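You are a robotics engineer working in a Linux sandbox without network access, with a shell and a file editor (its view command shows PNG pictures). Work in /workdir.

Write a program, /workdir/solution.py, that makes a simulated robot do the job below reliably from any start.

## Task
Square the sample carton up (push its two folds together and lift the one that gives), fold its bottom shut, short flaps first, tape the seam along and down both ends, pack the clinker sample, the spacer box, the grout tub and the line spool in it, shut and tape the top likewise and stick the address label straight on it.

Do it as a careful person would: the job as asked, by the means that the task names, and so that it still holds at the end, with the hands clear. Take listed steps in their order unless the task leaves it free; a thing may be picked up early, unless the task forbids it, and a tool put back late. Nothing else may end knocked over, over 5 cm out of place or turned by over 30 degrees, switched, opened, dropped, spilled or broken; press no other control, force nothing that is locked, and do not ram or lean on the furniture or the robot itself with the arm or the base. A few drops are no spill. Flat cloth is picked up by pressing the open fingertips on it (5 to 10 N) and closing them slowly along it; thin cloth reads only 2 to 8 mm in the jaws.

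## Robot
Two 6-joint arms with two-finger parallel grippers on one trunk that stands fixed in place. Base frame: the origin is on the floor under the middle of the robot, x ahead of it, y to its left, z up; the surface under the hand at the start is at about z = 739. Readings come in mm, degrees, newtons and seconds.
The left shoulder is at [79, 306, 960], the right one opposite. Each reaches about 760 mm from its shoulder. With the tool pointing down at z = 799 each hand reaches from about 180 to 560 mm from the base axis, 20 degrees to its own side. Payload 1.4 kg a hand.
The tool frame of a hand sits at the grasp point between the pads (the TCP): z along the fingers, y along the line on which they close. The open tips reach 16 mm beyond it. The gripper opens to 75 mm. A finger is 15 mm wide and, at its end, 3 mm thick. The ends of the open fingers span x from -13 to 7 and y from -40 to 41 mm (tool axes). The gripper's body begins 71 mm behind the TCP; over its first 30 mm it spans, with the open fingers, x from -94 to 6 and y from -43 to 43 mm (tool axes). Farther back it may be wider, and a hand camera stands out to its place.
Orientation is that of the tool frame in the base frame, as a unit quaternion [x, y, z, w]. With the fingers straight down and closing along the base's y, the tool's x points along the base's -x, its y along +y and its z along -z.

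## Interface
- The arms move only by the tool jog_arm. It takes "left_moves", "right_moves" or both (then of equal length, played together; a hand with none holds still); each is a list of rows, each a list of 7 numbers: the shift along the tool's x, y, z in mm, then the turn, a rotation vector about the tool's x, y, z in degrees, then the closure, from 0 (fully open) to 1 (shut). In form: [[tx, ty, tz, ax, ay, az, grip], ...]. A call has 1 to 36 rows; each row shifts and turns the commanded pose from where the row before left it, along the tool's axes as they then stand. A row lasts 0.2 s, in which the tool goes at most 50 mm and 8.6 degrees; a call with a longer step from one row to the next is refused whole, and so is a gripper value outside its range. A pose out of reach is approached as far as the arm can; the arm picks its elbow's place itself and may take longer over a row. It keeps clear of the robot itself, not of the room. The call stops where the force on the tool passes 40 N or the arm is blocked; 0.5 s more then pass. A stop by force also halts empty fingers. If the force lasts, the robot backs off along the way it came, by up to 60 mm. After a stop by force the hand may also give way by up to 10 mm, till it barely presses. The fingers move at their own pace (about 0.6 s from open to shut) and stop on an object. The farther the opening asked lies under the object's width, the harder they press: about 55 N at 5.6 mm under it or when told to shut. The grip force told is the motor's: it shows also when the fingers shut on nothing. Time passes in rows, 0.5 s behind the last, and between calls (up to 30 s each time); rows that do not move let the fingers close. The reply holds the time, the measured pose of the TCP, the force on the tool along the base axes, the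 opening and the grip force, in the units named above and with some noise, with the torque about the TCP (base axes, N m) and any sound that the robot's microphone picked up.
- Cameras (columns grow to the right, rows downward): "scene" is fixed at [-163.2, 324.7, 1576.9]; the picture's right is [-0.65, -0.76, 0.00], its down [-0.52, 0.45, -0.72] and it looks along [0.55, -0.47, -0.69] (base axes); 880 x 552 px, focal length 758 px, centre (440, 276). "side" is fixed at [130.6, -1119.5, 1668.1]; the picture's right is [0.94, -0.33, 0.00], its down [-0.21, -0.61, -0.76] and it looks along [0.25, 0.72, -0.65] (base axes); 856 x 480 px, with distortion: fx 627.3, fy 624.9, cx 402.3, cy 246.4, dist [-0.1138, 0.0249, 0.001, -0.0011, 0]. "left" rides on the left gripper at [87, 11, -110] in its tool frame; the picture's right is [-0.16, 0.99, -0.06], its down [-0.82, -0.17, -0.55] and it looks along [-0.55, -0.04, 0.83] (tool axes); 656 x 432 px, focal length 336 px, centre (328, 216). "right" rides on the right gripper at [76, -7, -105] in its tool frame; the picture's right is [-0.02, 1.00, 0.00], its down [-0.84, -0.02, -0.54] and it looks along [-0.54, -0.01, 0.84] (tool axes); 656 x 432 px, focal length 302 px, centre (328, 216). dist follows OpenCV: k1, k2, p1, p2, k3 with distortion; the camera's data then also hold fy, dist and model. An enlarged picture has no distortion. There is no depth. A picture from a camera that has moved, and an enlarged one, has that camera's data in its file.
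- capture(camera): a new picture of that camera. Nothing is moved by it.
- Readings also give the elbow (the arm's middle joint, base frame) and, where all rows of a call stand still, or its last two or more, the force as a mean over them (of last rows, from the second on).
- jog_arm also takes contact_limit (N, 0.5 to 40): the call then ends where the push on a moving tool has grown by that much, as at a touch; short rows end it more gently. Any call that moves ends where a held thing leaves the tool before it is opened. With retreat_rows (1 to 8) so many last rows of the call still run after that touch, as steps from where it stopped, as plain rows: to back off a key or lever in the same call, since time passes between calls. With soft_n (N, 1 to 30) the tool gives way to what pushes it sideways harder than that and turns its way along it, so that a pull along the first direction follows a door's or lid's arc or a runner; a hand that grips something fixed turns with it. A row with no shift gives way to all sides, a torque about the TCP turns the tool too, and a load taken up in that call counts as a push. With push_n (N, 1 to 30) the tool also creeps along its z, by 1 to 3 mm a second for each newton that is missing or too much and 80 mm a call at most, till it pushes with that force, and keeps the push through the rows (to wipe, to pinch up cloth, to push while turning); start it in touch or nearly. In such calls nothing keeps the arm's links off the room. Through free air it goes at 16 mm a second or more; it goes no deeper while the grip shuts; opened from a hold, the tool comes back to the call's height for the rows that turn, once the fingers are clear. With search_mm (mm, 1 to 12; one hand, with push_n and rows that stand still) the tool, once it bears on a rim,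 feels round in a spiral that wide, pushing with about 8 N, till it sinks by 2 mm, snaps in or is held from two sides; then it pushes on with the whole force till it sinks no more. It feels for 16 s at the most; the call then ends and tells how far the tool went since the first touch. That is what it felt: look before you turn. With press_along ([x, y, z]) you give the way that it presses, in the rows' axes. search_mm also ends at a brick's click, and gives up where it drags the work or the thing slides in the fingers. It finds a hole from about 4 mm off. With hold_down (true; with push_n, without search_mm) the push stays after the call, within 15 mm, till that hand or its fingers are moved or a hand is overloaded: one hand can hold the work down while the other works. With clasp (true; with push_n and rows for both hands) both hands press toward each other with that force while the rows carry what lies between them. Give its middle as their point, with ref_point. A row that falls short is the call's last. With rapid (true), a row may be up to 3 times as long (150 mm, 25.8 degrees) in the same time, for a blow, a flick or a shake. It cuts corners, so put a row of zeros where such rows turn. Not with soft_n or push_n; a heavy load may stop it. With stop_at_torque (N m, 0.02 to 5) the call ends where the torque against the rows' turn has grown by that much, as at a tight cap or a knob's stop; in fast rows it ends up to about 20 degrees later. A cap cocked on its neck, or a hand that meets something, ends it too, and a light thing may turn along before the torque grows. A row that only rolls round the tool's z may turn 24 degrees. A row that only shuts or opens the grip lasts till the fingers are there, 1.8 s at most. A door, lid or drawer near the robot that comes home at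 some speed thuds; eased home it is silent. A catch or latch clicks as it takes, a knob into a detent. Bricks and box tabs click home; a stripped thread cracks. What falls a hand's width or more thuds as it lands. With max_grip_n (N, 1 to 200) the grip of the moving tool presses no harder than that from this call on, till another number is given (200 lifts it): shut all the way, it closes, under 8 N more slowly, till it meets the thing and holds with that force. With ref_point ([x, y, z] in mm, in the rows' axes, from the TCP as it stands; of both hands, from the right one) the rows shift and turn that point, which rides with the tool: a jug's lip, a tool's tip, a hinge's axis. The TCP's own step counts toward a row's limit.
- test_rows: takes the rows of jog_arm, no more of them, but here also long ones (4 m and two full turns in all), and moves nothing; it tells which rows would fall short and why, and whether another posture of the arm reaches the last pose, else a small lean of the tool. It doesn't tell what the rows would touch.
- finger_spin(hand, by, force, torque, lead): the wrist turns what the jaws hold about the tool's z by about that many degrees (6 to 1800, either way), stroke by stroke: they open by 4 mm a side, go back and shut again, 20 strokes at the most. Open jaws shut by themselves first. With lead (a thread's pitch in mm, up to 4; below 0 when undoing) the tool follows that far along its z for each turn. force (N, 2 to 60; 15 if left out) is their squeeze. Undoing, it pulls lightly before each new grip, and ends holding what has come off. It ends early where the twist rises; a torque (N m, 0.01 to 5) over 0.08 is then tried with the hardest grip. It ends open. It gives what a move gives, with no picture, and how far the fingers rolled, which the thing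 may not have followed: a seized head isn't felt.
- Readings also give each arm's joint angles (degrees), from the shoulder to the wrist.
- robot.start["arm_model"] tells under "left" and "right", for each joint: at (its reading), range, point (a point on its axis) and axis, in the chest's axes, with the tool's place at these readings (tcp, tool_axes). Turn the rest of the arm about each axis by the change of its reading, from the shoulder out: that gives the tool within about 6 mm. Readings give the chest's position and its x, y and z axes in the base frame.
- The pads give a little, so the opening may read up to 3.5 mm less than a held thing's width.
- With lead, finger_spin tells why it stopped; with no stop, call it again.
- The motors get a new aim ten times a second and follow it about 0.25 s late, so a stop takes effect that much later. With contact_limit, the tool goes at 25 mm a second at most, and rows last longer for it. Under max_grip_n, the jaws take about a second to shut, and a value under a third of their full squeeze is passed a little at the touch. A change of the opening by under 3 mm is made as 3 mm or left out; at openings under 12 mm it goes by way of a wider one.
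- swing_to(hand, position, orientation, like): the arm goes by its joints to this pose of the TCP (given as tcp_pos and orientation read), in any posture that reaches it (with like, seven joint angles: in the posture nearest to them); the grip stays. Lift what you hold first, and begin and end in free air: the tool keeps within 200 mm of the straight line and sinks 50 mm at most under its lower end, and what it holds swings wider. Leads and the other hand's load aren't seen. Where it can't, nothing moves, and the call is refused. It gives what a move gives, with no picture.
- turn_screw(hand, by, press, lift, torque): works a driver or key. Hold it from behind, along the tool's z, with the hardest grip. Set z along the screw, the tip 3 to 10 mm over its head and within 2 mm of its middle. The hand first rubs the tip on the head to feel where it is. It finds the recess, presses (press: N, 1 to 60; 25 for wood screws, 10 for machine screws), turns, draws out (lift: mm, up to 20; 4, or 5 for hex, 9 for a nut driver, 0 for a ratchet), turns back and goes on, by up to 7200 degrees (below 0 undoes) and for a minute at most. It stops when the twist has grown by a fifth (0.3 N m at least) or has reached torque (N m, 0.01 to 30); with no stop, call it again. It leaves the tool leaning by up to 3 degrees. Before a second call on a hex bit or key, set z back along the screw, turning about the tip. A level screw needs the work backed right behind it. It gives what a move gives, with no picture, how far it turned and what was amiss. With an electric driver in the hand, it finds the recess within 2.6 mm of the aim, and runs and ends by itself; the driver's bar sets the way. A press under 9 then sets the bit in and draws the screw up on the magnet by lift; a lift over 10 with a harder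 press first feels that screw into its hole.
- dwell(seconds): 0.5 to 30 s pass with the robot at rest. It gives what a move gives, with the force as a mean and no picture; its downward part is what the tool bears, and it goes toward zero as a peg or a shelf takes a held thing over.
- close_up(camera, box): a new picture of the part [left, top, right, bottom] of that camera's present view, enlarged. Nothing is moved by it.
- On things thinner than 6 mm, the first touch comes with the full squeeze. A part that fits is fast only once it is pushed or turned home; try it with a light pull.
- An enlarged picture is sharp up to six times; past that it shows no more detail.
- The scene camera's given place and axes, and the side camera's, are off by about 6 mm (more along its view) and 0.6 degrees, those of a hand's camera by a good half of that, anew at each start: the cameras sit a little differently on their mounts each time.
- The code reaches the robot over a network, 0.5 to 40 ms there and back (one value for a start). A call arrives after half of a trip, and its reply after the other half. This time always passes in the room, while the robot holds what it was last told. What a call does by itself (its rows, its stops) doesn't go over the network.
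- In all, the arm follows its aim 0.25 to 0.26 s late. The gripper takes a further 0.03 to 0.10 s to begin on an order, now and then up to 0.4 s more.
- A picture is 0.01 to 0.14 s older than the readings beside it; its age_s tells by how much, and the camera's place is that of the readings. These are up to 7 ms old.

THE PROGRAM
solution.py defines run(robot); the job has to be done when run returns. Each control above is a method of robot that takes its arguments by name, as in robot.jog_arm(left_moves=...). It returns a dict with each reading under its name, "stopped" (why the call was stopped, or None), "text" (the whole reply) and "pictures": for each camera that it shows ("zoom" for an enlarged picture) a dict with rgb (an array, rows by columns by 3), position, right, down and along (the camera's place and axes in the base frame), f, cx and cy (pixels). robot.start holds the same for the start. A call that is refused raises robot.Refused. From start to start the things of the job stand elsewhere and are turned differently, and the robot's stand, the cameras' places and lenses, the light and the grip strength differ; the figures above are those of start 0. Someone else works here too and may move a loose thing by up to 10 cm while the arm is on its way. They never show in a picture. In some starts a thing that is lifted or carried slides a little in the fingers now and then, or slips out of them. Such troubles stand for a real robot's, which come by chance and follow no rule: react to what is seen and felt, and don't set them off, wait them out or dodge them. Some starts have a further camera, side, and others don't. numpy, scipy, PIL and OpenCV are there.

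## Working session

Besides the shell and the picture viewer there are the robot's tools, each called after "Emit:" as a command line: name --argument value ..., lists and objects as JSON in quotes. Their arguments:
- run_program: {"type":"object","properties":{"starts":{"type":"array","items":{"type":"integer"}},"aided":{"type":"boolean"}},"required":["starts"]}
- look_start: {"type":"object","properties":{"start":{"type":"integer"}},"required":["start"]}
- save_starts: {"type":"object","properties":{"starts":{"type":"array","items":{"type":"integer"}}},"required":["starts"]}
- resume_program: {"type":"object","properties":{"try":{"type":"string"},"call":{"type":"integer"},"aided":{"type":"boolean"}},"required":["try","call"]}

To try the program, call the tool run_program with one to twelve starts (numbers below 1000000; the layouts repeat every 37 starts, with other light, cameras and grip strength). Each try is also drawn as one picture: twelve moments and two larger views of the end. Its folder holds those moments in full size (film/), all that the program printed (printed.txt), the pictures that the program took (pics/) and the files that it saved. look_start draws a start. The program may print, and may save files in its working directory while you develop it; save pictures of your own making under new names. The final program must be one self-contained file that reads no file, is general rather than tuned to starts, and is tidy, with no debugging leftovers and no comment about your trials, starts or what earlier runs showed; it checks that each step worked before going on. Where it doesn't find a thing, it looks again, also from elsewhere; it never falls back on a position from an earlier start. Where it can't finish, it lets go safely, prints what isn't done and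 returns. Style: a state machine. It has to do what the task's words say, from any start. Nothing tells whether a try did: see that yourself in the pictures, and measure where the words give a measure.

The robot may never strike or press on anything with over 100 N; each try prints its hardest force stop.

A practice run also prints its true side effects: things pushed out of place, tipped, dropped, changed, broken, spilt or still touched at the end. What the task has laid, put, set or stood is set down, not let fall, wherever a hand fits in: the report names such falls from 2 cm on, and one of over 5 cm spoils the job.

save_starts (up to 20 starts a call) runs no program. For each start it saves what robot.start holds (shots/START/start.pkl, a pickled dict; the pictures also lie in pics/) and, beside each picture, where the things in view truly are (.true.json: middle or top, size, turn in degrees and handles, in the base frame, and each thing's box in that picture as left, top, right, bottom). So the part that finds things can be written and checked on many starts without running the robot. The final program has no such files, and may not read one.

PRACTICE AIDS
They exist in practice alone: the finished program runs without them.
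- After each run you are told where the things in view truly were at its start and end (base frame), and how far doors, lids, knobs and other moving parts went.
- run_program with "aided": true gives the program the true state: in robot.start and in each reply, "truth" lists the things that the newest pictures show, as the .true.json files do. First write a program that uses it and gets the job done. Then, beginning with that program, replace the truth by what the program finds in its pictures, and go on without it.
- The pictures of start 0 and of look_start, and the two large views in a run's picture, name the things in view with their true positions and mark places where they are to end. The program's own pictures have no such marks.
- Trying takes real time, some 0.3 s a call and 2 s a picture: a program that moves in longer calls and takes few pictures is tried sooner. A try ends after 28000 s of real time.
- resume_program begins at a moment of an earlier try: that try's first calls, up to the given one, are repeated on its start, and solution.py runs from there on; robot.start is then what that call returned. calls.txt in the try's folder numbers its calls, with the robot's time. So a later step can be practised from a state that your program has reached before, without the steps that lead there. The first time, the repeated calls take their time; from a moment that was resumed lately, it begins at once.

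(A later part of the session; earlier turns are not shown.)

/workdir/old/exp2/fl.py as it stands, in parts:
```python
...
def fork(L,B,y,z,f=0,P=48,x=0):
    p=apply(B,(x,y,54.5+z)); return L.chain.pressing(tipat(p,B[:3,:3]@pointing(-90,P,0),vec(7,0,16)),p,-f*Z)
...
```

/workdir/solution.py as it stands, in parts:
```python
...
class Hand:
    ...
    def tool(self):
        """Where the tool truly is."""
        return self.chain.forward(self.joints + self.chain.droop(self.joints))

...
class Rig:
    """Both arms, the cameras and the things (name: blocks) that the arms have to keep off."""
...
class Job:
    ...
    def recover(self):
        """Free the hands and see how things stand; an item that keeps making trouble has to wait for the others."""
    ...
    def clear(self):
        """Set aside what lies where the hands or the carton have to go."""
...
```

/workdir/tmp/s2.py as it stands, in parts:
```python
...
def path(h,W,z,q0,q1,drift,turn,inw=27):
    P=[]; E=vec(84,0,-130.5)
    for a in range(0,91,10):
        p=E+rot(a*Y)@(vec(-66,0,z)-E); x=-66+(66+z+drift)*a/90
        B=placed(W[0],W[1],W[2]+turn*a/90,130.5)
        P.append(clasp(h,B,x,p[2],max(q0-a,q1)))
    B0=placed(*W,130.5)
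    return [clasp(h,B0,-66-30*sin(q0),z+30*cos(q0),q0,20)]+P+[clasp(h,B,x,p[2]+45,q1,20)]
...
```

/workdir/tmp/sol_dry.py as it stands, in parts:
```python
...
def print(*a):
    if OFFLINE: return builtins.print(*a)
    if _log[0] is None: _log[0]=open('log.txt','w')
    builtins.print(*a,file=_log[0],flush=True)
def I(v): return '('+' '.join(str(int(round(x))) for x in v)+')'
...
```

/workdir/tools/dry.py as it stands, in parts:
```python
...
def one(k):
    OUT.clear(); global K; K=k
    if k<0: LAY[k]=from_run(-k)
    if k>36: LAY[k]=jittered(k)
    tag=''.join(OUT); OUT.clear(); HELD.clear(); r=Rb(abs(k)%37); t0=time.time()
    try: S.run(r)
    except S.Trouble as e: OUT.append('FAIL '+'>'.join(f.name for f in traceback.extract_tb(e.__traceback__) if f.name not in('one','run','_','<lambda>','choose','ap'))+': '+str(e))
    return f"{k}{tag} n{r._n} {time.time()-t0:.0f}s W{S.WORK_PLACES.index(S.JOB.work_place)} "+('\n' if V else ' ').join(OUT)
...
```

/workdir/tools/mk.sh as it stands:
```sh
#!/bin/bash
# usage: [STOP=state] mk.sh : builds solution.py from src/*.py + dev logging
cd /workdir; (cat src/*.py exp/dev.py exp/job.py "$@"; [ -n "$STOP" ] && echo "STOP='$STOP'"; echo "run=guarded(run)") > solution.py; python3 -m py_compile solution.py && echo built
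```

```bash
cd /workdir && sed -n 620,760p src/k_job.py; sed -n 1,130p src/j_porter.py
```

```text
        x, y = carried(inverse(carton.frame), outline(self.rig.things[FEEDER])).T[:2]
        pull = np.clip(280 - x[y < 150].min(initial=999), 144, 180)
        leans = sorted(itertools.product((35, 50, 65, 80), (0, 10, 20, 30, 42)), key=lambda lean: lean[1] - lean[0])
        lying = Carton(*apply(carton.frame, (6, 22, 0))[:2], carton.place[2], True, True, carton.corner)
        self.rivals = [carton, lying]
        self.clasp(lambda hand: (tipping(hand, carton.frame, pull, *lean) for lean in leans), "tip the carton over")
        self.scene.note_carton(lying)
        self.inspect(shift=12, turn=5, flaps=3)
        return self.stand

    def pack(self):
        """Put the next item into its place in the carton, by way of the middle of the bench if it is out of reach."""
        name, carton = self.to_do[0].removeprefix("pack the "), self.scene.carton
        if all(abs(apply(inverse(carton.frame), (*self.scene.places[name][:2], 0))[:2]) < (80, 110)):
            return self.step_done()
        slot, tries = carton.frame[:3, :2] @ SLOTS[name], min(self.count(self.pack), 5)
        site = Site([carton.place + slot + 90 * Z], 8.0, (200 * Z - slot / 3, 120 * Z, 48 * Z), -10.0, 6.0)
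        hands = self.rig.hands[::-1]
        holds = sorted(((self.porter.stance(hand, name, grip, site)[2], hand, grip) for hand in hands
                        for grip in handling(name, self.scene.places[name]).grips), key=lambda hold: -min(hold[0], site.enough))
        least = max(min(holds[0][0], 3) - 2 * tries, -3)

        def handy(place):
            return any(room > least + 1 and self.porter.pick_up(hand, name, grip, place)[2] > 6 - tries
                       for room, hand, grip in holds[:4 * tries])

        if self.porter.plan(name, hands, site).margin < least:
            self.park(name, outline(carton.blocks()), handy)
        self.porter.bring(name, hands, site)
        self.scene.track()
        return self.step_done()

    def peel_label(self):
        """Peel the label off the feeder, held so that it can be laid along the seam."""
        left, box = self.left, self.scene.carton.frame
        self.scene.look(left, vec(*self.scene.places[FEEDER][:2], 75), 280)
        self.scene.locate(FEEDER, left)
        twists = [rot(roll * Z) @ rot(aside * Y) for aside in (0, -20, 20, -40, 40) for roll in (-90, 90)]
        ways = ((peeling(left, self.scene.places[FEEDER], pitch, twist), twist) for twist in twists for pitch in (72, 80, 64, 56))

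        def score(way):
            return min(left.margin(whole(way[0]), self.rig.obstacles("backdrop", FEEDER), 26),
                       left.margin(whole(laying(left, box, 64, way[1])), self.rig.obstacles("backdrop", CARTON), 0))

        legs, self.twist = choose(ways, score, "take the label", 10)
        left.reach(legs["reach"], 26)
        left.grip(0, hold=3)
        left.carry(string_of_balls(30 * Z, 110 * Z, 35, 3))
        left.move(*legs["peel"], step=6)
        return self.stick_label

    def stick_label(self):
        """Lay the label beside the seam, hold it down while the left hand draws out, and dab it on."""
        left, right = self.rig.hands
        box = self.scene.carton.frame
        left.travel(laying(left, box, 64, self.twist)["reach"][0], step=20)
        left.carry()
        left.settle()
        self.scene.views = self.scene.glance(box[:3, 3], 260)
        held = self.scene.label_place(box @ HELD_LABEL, (5, 5, 5, 5, 2, 4))
        if not held:
            raise Trouble("the label is not in the left hand")
        spot = box @ placed(*LABEL, -held[2]) @ pose(-held[0] * X)
        lay = left.choose((laying(left, spot, pitch, self.twist) for pitch in (64, 58, 70)), "lay the label")
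        left.move(*lay["reach"], *lay["lay"], step=6)
        left.settle()
        probe(self, 'laid', True)
        axes = choose((pointing(yaw, pitch, roll) for pitch in (20, 35) for yaw in (50, 0, 90) for roll in (50, 0, -50)),
                      lambda axes: right.margin(whole(pressing(right, box, LABEL, axes, 0)), self.rig.obstacles("backdrop", CARTON), 0),
                      "press the label")
        press = pressing(right, box, (LABEL[0], -20), axes, 12)
        right.reach(press["reach"], 0)
        right.move(*press["press"], step=8)
        left.jaws = 15
        left.move(*lay["open"], hold=3)
        left.leave(lay["leave"], 7)
        self.watch(left)
        right.move(*press["leave"], step=12)
        for y in range(-50, 51, 20):
            right.move(*whole(pressing(right, box, (LABEL[0], y), axes, 6)), step=14)
        box = self.inspect().frame
        if not self.scene.label_shows():
            raise Trouble("the label is not on the carton")
        stuck = self.scene.label_place(box @ pose((*LABEL, TOP + 1)), (8, 8, 0, 0, 0, 4))
        if stuck and abs(stuck[2]) > 8:
            print(f"The label lies {abs(stuck[2]):.0f} degrees askew.")
        return self.step_done()

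    def tidy(self):
        """Put the gun back where it lay."""
        miss = self.scene.places[GUN][:3] - self.gun_home
        if norm(miss[:2]) < 25 and abs(wrap(miss[2])) < 12:
            return self.step_done()
        shifts = itertools.product(range(-20, 21, 10), range(-20, 21, 10), (0, -8, 8))
        self.shift_gun(iter(self.gun_home + sorted(shifts, key=norm)))
        return self.tidy


# ---------------------------------------------------------------- carrying things

Handling = collections.namedtuple("Handling", "width squeeze weight centre balls grips turns leans")
Transfer = collections.namedtuple("Transfer", "name hand grip take twist put goal site margin")
Site = collections.namedtuple("Site", "places floor descent play enough", defaults=(0.0, (70 * Z, 20 * Z), 10.0, 14.0))
Site.__doc__ = """Where a thing may be set down: places (x, y, yaw), their height, the way down, the jaws' play, the room asked."""
LOADS = {"clinker sample": (30, 2.5), "grout tub": (12, 0.8), "line spool": (15, 0.5), "spacer box": (10, 0.5)}  # squeeze, weight
REST = {"left": pose((260, 400, 210), pointing(20)), "right": pose((210, -490, 210), pointing(-50))}
WORKING_GRIP = pose((-86, HANDLE[1], 28), pointing(0, 10, 180))
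GUN_GRIPS = ((-92, 30, 0), (-86, 45, 0), (-106, 15, 0), (-102, 50, 0), (-96, 40, 180), (-104, -20, 180))  # x, pitch, roll


def outline(blocks, spacing=14):
    """Small balls along the edges of blocks."""
    points = np.vstack([apply(block.frame, edge_marks(block, spacing)[0] * block.half) for block in blocks])
    return np.column_stack([points, np.ones(len(points))])


def handling(name, place):
    """How a thing is held; its centre, its balls and the grips (tool poses) are given from under its middle."""
    if name == GUN:
        grips = [WORKING_GRIP, *(pose((x, HANDLE[1], 28), pointing(0, *angles)) for x, *angles in GUN_GRIPS)]
        return Handling(21, 200, 4.5, vec(-14, -10, 29), carried(pose(29 * Z), gun_balls()), grips, (0,), range(-25, 26, 5))
    width, height = place[-2:]
    tilts = (*sorted(range(-35, 36, 5), key=abs), 45, 55)
    grips = [pose((0, 0, max(height - 7, 22) + abs(tilt) / 9), pointing(0, tilt)) for tilt in tilts]
    return Handling(width, *LOADS[name], height / 2 * Z, outline(KINDS[name].shape(0, 0, 0, *place[3:])[:1]), grips,
                    range(0, 360, 15 if len(place) == 5 else 180), range(-10, 11, 5))


class Porter:
    """Takes loose things up and sets them down."""

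    def __init__(self, rig, scene):
        self.rig, self.scene = rig, scene
        self.under_way = self.balked = None

    def stance(self, hand, name, grip, site, others=()):
        """The best tool pose for holding a thing by a grip at one of a site's places, that place, and its margin."""
        how, blocks = handling(name, self.scene.places[name]), [*self.rig.obstacles("backdrop", name), *others]

        def tools():
            for lean, place, turn in itertools.product(sorted(how.leans, key=abs), site.places, how.turns):
                yield placed(*place[:2], place[2] + turn, site.floor) @ about(grip[:3, 3], lean * X) @ grip, place, lean

        def score(option):
            tool, _, lean = option
            margin = site.enough + 4
            for ups in ((0 * Z, *site.descent), np.linspace(*site.descent[:2], 5)[1:-1]):
                if margin > -3:
                    margin = min(margin, hand.margin([shifted(tool, up) for up in ups], blocks, how.width + site.play))
            return margin - abs(lean) * site.enough / 70

        (tool, place, _), margin = best_of(tools(), score, site.enough)
        return tool, place, margin

    def pick_up(self, hand, name, grip, place, others=()):
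        return self.stance(hand, name, grip, Site([place]), others)

    def plan(self, name, hands, site, grips=None):
        """The best way for one of the hands to bring a thing to a site; at need the shutting jaws twist the gun into line."""
        place = self.scene.places[name]
        twists = (0, -20, 20, -40, 40) if name == GUN and not grips else (0,)

        def transfers():
            for twist, hand, grip in itertools.product(twists, hands, grips or handling(name, place).grips):
                lined_up = apply(placed(*place[:3]) @ about(grip[:3, 3], twist * Z), (0, 0, 0)) + (place[2] + twist) * Z
                take, _, first = self.pick_up(hand, name, grip, lined_up)
                if twist:
                    first = min(first, hand.margin([take], self.rig.things[name][:1], 75), 2 - abs(twist) / 20)
                put, goal, second = self.stance(hand, name, grip, site) if first > -3 else (None, None, first)
                yield Transfer(name, hand, grip, take, twist, put, goal, site, min(first, second))

        return best_of(transfers(), lambda transfer: transfer.margin, site.enough)[0]

    def approach(self, name, planner):
        """Bring a hand over a thing, look again, and plan anew for as long as the thing turns out to lie elsewhere."""
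        for _ in range(4):
            transfer, before = planner(), self.scene.places[name]
            if transfer.margin < -3:
                raise Trouble(f"no hand can get at the {name}")
            hand = transfer.hand
            hand.travel(shifted(transfer.take, 70 * Z), 75)
            hand.settle()
            if self.scene.locate(name, hand) < 6:
                now = self.scene.places[name]
                turn = wrap(now[2] - before[2], 180) if len(KINDS[name].yaws) > 1 else 0
                take = placed(*now[:2], turn) @ inverse(placed(*before[:2], 0)) @ transfer.take
                if gap(hand.tool, take)[0] > 80:
                    hand.travel(shifted(take, 70 * Z))
                return transfer._replace(take=take @ pose(self.scene.miss(name, hand) @ take[:2, 1] * Y))
        raise Trouble(f"the {name} does not stay in its place")

    def take(self, transfer):
        """Lift a thing and return the transfer as it then stands: leaning fingers may hold it level, by two opposite edges."""
        name, hand, grip, tool = transfer[:4]
        how, slant = handling(name, self.scene.places[name]), abs(tool[2, 1])
        others = self.rig.obstacles("bench", "backdrop", name)
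        openings = {play: min(75, how.width + 2 * play + 30 * slant + 0.7 * abs(transfer.twist)) for play in (12, 9, 6)}
        hand.jaws = opening = openings[max(openings, key=lambda play: min(play, hand.margin([tool], others, openings[play])))]
        for aside in (0, 7, -7):
            tool = transfer.take @ pose(aside * Y)
            hand.move(shifted(tool, 45 * Z), step=8)
            hand.settle()
            hand.move(tool, step=10)
            print('  down', aside, I(hand.tool[:3, 3] - tool[:3, 3]), 'open %.0f' % (opening - how.width))
            if hand.tool[2, 3] < tool[2, 3] + 8:
                break
            hand.move(shifted(tool, 60 * Z), step=15)
        else:
            self.balked = name
            raise Trouble(f"the {hand.side} hand does not get down round the {name}")
        hand.settle()
        hand.grip(0, how.squeeze, hold=3)
        if not -7 < hand.width - how.width < 7 + 20 * slant:
            hand.grip(opening)
            hand.move(shifted(tool, 70 * Z), step=15)
            raise Trouble(f"the {hand.side} hand did not get the {name}")
        if hand.width - how.width > 5:
            grip = inverse(placed(*self.scene.places[name][:3])) @ tool
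            put, goal, _ = self.stance(hand, name, grip, transfer.site)
            transfer = transfer._replace(grip=grip, put=put, goal=goal)
        del self.rig.things[name]
        self.under_way, self.balked = transfer, None
        self.hold(name, hand, grip)
        hand.move(shifted(tool, 70 * Z), step=12)
        return transfer
```

```bash
cd /workdir && cat tools/mock.py | head -40; cat tools/dry_extra.py; cat > tools/inject.py <<'E'
# fault injection in the dry run: inject.py every [from_step] layouts... ; forks at moves and runs recover() there
import sys,os; sys.path[:0]=['/workdir/tools','/workdir']
a=sys.argv[1:]; sys.argv=sys.argv[:1]
import dry,time,traceback; from dry import S
EVERY=int(a[0]); WHEN=a[1].split(','); N=[0]; CHILD=[False]; DONE=[0]
old=S.Rig.move
def move(self,paths,**k):
    out=old(self,paths,**k); job=S.JOB
    if CHILD[0] or not job.to_do or job.to_do[0].startswith('find') or not any(w in job.to_do[0] or w=='all' for w in WHEN): return out
    N[0]+=1
    if N[0]%EVERY: return out
    sys.stdout.flush(); DONE[0]+=1
    if os.fork(): os.wait(); return out
    CHILD[0]=True; where='>'.join(f.name for f in traceback.extract_stack() if f.name not in('one','run','_','<lambda>','move','<module>','ap','take'))
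    pos=''.join(S.I(h.tool[:3,3]) for h in job.rig.hands); t0=time.time()
    lost=job.porter.under_way and DONE[0]%3
    if lost: dry.HELD.clear(); h=job.porter.under_way.hand; dry.HELD[h.side]=0; h.width=0
    for n in range(2):
        try: job.recover(); break
        except (S.Halt,S.Trouble) as e: print(' ',dry.K,N[0],n,where,pos,'lost'*bool(lost),'FAIL',e,'%.0fs'%(time.time()-t0))
        except Exception: traceback.print_exc(); break
    else: n=9
    if n==0 and time.time()-t0>12: print(' ',dry.K,N[0],where,pos,'slow %.0fs'%(time.time()-t0))
    sys.stdout.flush(); os._exit(0)
S.Rig.move=move
for k in a[2:]:
    N[0]=int(k); DONE[0]=0; print(dry.one(int(k))[:200],'| faults',DONE[0],flush=True)
E
tools/mk.sh && timeout 500 python3 -u tools/inject.py 4 grout 5
```

```text
import sys; sys.path[:0]=['/workdir/tools','/workdir']
import truth as TR, solution as S, numpy as np
from scipy.spatial.transform import Rotation
class Rb:
    _n=0; rows=0
    class Refused(Exception): pass
    def __init__(s,k):
        s.start=TR.start(k); s.r=dict(s.start); s.CH={h:S.Chain(s.start['arm_model'][h],S.vec(*s.start['chest position'])) for h in S.SIDES}
    def set(s,h,T): s.r[h+'_tcp_pos']=T[:3,3]; s.r[h+'_orientation']=Rotation.from_matrix(T[:3,:3]).as_quat(); s.r[h+'_joint angles']=np.insert(s.CH[h].solve(T)[0],2,0)
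    def jog_arm(s,**k):
        s._n+=1
        for h in S.SIDES:
            T=S.pose(s.r[h+'_tcp_pos'],Rotation.from_quat(s.r[h+'_orientation']).as_matrix())
            for row in k.get(h+'_moves',[]):
                if S.norm(row[:3])>50 or S.norm(row[3:6])>8.6: raise s.Refused(str(row))
                T=T@S.pose(row[:3],S.rot(row[3:6])); s.r[h+'_gripper_width']=75*(1-row[6]); s.rows+=1
            s.set(h,T)
        return dict(s.r,heard='rip')
    def test_rows(s,**k): return dict(text='ok')
    def swing_to(s,hand,position,orientation,**k):
        s._n+=1; s.set(hand,S.pose(position,Rotation.from_quat(orientation).as_matrix())); return dict(s.r)
    def dwell(s,**k): s._n+=1; return dict(s.r)
    def capture(s,**k): s._n+=1; return dict(s.r)
    def close_up(s,camera,**k): s._n+=1; return dict(s.r,pictures={'zoom':s.r['pictures'][camera]})
_mg=S.Hand.margin; SEEN=[]
def mg(self,targets,blocks=None,width=None):
    m=_mg(self,targets,blocks,width); SEEN.append((m,self,list(targets),blocks,width)); return m
S.Hand.margin=mg
def why(m,h,T,blocks,width):
    worst=(999,)
    for i,t in enumerate(T):
        q,s=h.chain.solve(S.as_aim(t).tool); r=h.chain.range; d=np.minimum(q-r[:,0],r[:,1]-q)
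        worst=min(worst,(3*s-300*(s<0),i,'j%d'%d.argmin() if d.min()<=s+1e-6 else 'far'))
        b=h.chain.balls(q,h.shape(width)); names={id(x):n[-6:] for n,B in h.rig.things.items() for x in B}
        part=lambda k:'cam' if k<7 else 'motor' if k<10 else 'palm' if k<19 else 'fing' if k<len(b)-14-len(h.load) else 'load' if k<len(b)-14 else 'wrist' if k<len(b)-11 else 'arm'
        for x,off,bb in [(x,0,b) for x in (h.rig.obstacles() if blocks is None else blocks)]+[(x,15,b[:-3]) for x in S.trunk(h.chain.base)]:
            c=x.distance(bb[:,:3])-bb[:,3]-off; worst=min(worst,(c.min(),i,part(c.argmin())+'-'+('trunk' if off else names.get(id(x),'?'))))
    return '%s#%d/%d:%s'%(h.side[0],worst[1],len(T),worst[2])
def choose(options,score,purpose,enough=15.,least=-3.):
    b,top=S.best_of(options,score,enough)
    if b is not None and top<min(enough,5) and not(purpose[:6]=='square' and top>=least):
        SEEN.clear(); score(b)
        w=min(SEEN,key=lambda s:s[0]) if SEEN else None
        OUT.append('[%s %d %s]'%(purpose[:14],top,why(*w) if w and w[0]<top+7 else 'other'))
    if top<least: raise S.Trouble('no room')
    return b
S.choose=choose

_ps=S.Job.plan_squaring
def ps(self):
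    p=_ps(self); f=lambda A:'%d/%d/%d'%(round(S.wrap(S.heading(A[:,1]),180)),round(np.degrees(np.arcsin(abs(A[2,1])))),round(S.atan2(A[2,0],-A[2,2])))
    t='sq %s %s'%tuple(map(f,p.axes.values())) if p.place is self.scene.carton.place else S.I(p.place-self.scene.carton.place)
    if t not in OUT: OUT.append(t)
    return p
S.Job.plan_squaring=ps

import draw as DR, cv2
_fp=S.Porter.free_places
def fp(self,name,places,keep):
    cv2.imwrite('/workdir/tmp/k%d.png'%K,DR.draw(self.rig.things,self.scene.edge,'%d %s'%(K,name),keep[keep[:,2]-keep[:,3]<45])); return _fp(self,name,places,keep)
S.Porter.free_places=fp

S.Job.bend=lambda self,t:self.left.move(*t,step=8,turn=5,hold=2)
S.Hand.lag=lambda self,*a:(0,0)

S.Scene.label_shows=lambda s:True; S.Scene.label_place=lambda s,*a:(*S.LABEL,0)
_t2=S.Hand.take
def t2(self,r):
    j=getattr(self,'joints',None); _t2(self,r)
    if j is not None: self.joints=j
S.Hand.take=t2
_jog=S.Rig.jog
def jog(self,rows,o):
    out=_jog(self,rows,o)
    for h in rows: h.joints=h.readings_for(h.aim.tool)
    return out
S.Rig.jog=jog
built
  5 44 pack>bring (260 400 210)(336 240 39) slow 18s
5 n567 99s W0 (3 -42 0) R:box (3 -22 10) sq 0/35/-24 0/16/0 R:gun/0 R:gun/0 R:tub L:spo [6] R:spo [4] R:sam L:box [1] R:box R:gun/0 R:gun/0 | faults 12/workdir/tools/inject.py:13: DeprecationWarning: This process (pid=15016) is multi-threaded, use of fork() may lead to deadlocks in the child.
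  if os.fork(): os.wait(); return out
Traceback (most recent call last):
  File "/workdir/tools/inject.py", line 19, in move
    try: job.recover(); break
         ~~~~~~~~~~~^^
  File "/workdir/solution.py", line 2806, in <lambda>
    old=getattr(cls,name); new=functools.wraps(old)(lambda *a,**k:f(old,*a,**k)); setattr(cls,name,new)
                                                                  ~^^^^^^^^^^^^
  File "/workdir/solution.py", line 2834, in _
    try: out=old(self)
             ~~~^^^^^^
  File "/workdir/solution.py", line 2074, in recover
    self.let_go()
    ~~~~~~~~~~~^^
  File "/workdir/solution.py", line 2094, in let_go
    self.porter.break_off()
    ~~~~~~~~~~~~~~~~~~~~~^^
  File "/workdir/solution.py", line 1795, in break_off
    self.put(transfer._replace(put=transfer.take, goal=place, site=Site([place])), 42)
    ~~~~~~~~^^^^^^^^^^^^^^^^^^^^^^^^^^^^^^^^^^^^^^^^^^^^^^^^^^^^^^^^^^^^^^^^^^^^^^^^^^
  File "/workdir/solution.py", line 2806, in <lambda>
    old=getattr(cls,name); new=functools.wraps(old)(lambda *a,**k:f(old,*a,**k)); setattr(cls,name,new)
                                                                  ~^^^^^^^^^^^^
  File "/workdir/solution.py", line 2824, in _
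    old(self,t,*a)
    ~~~^^^^^^^^^^^
  File "/workdir/solution.py", line 1774, in put
    tool = shifted(transfer.put, (site.floor - 1 - (load[:, 2] - load[:, 3]).min()) * Z)
                                                   ~~~~~~~~~~~~~~~~~~~~~~~~~~~~~^^
ValueError: zero-size array to reduction operation minimum which has no identity
```

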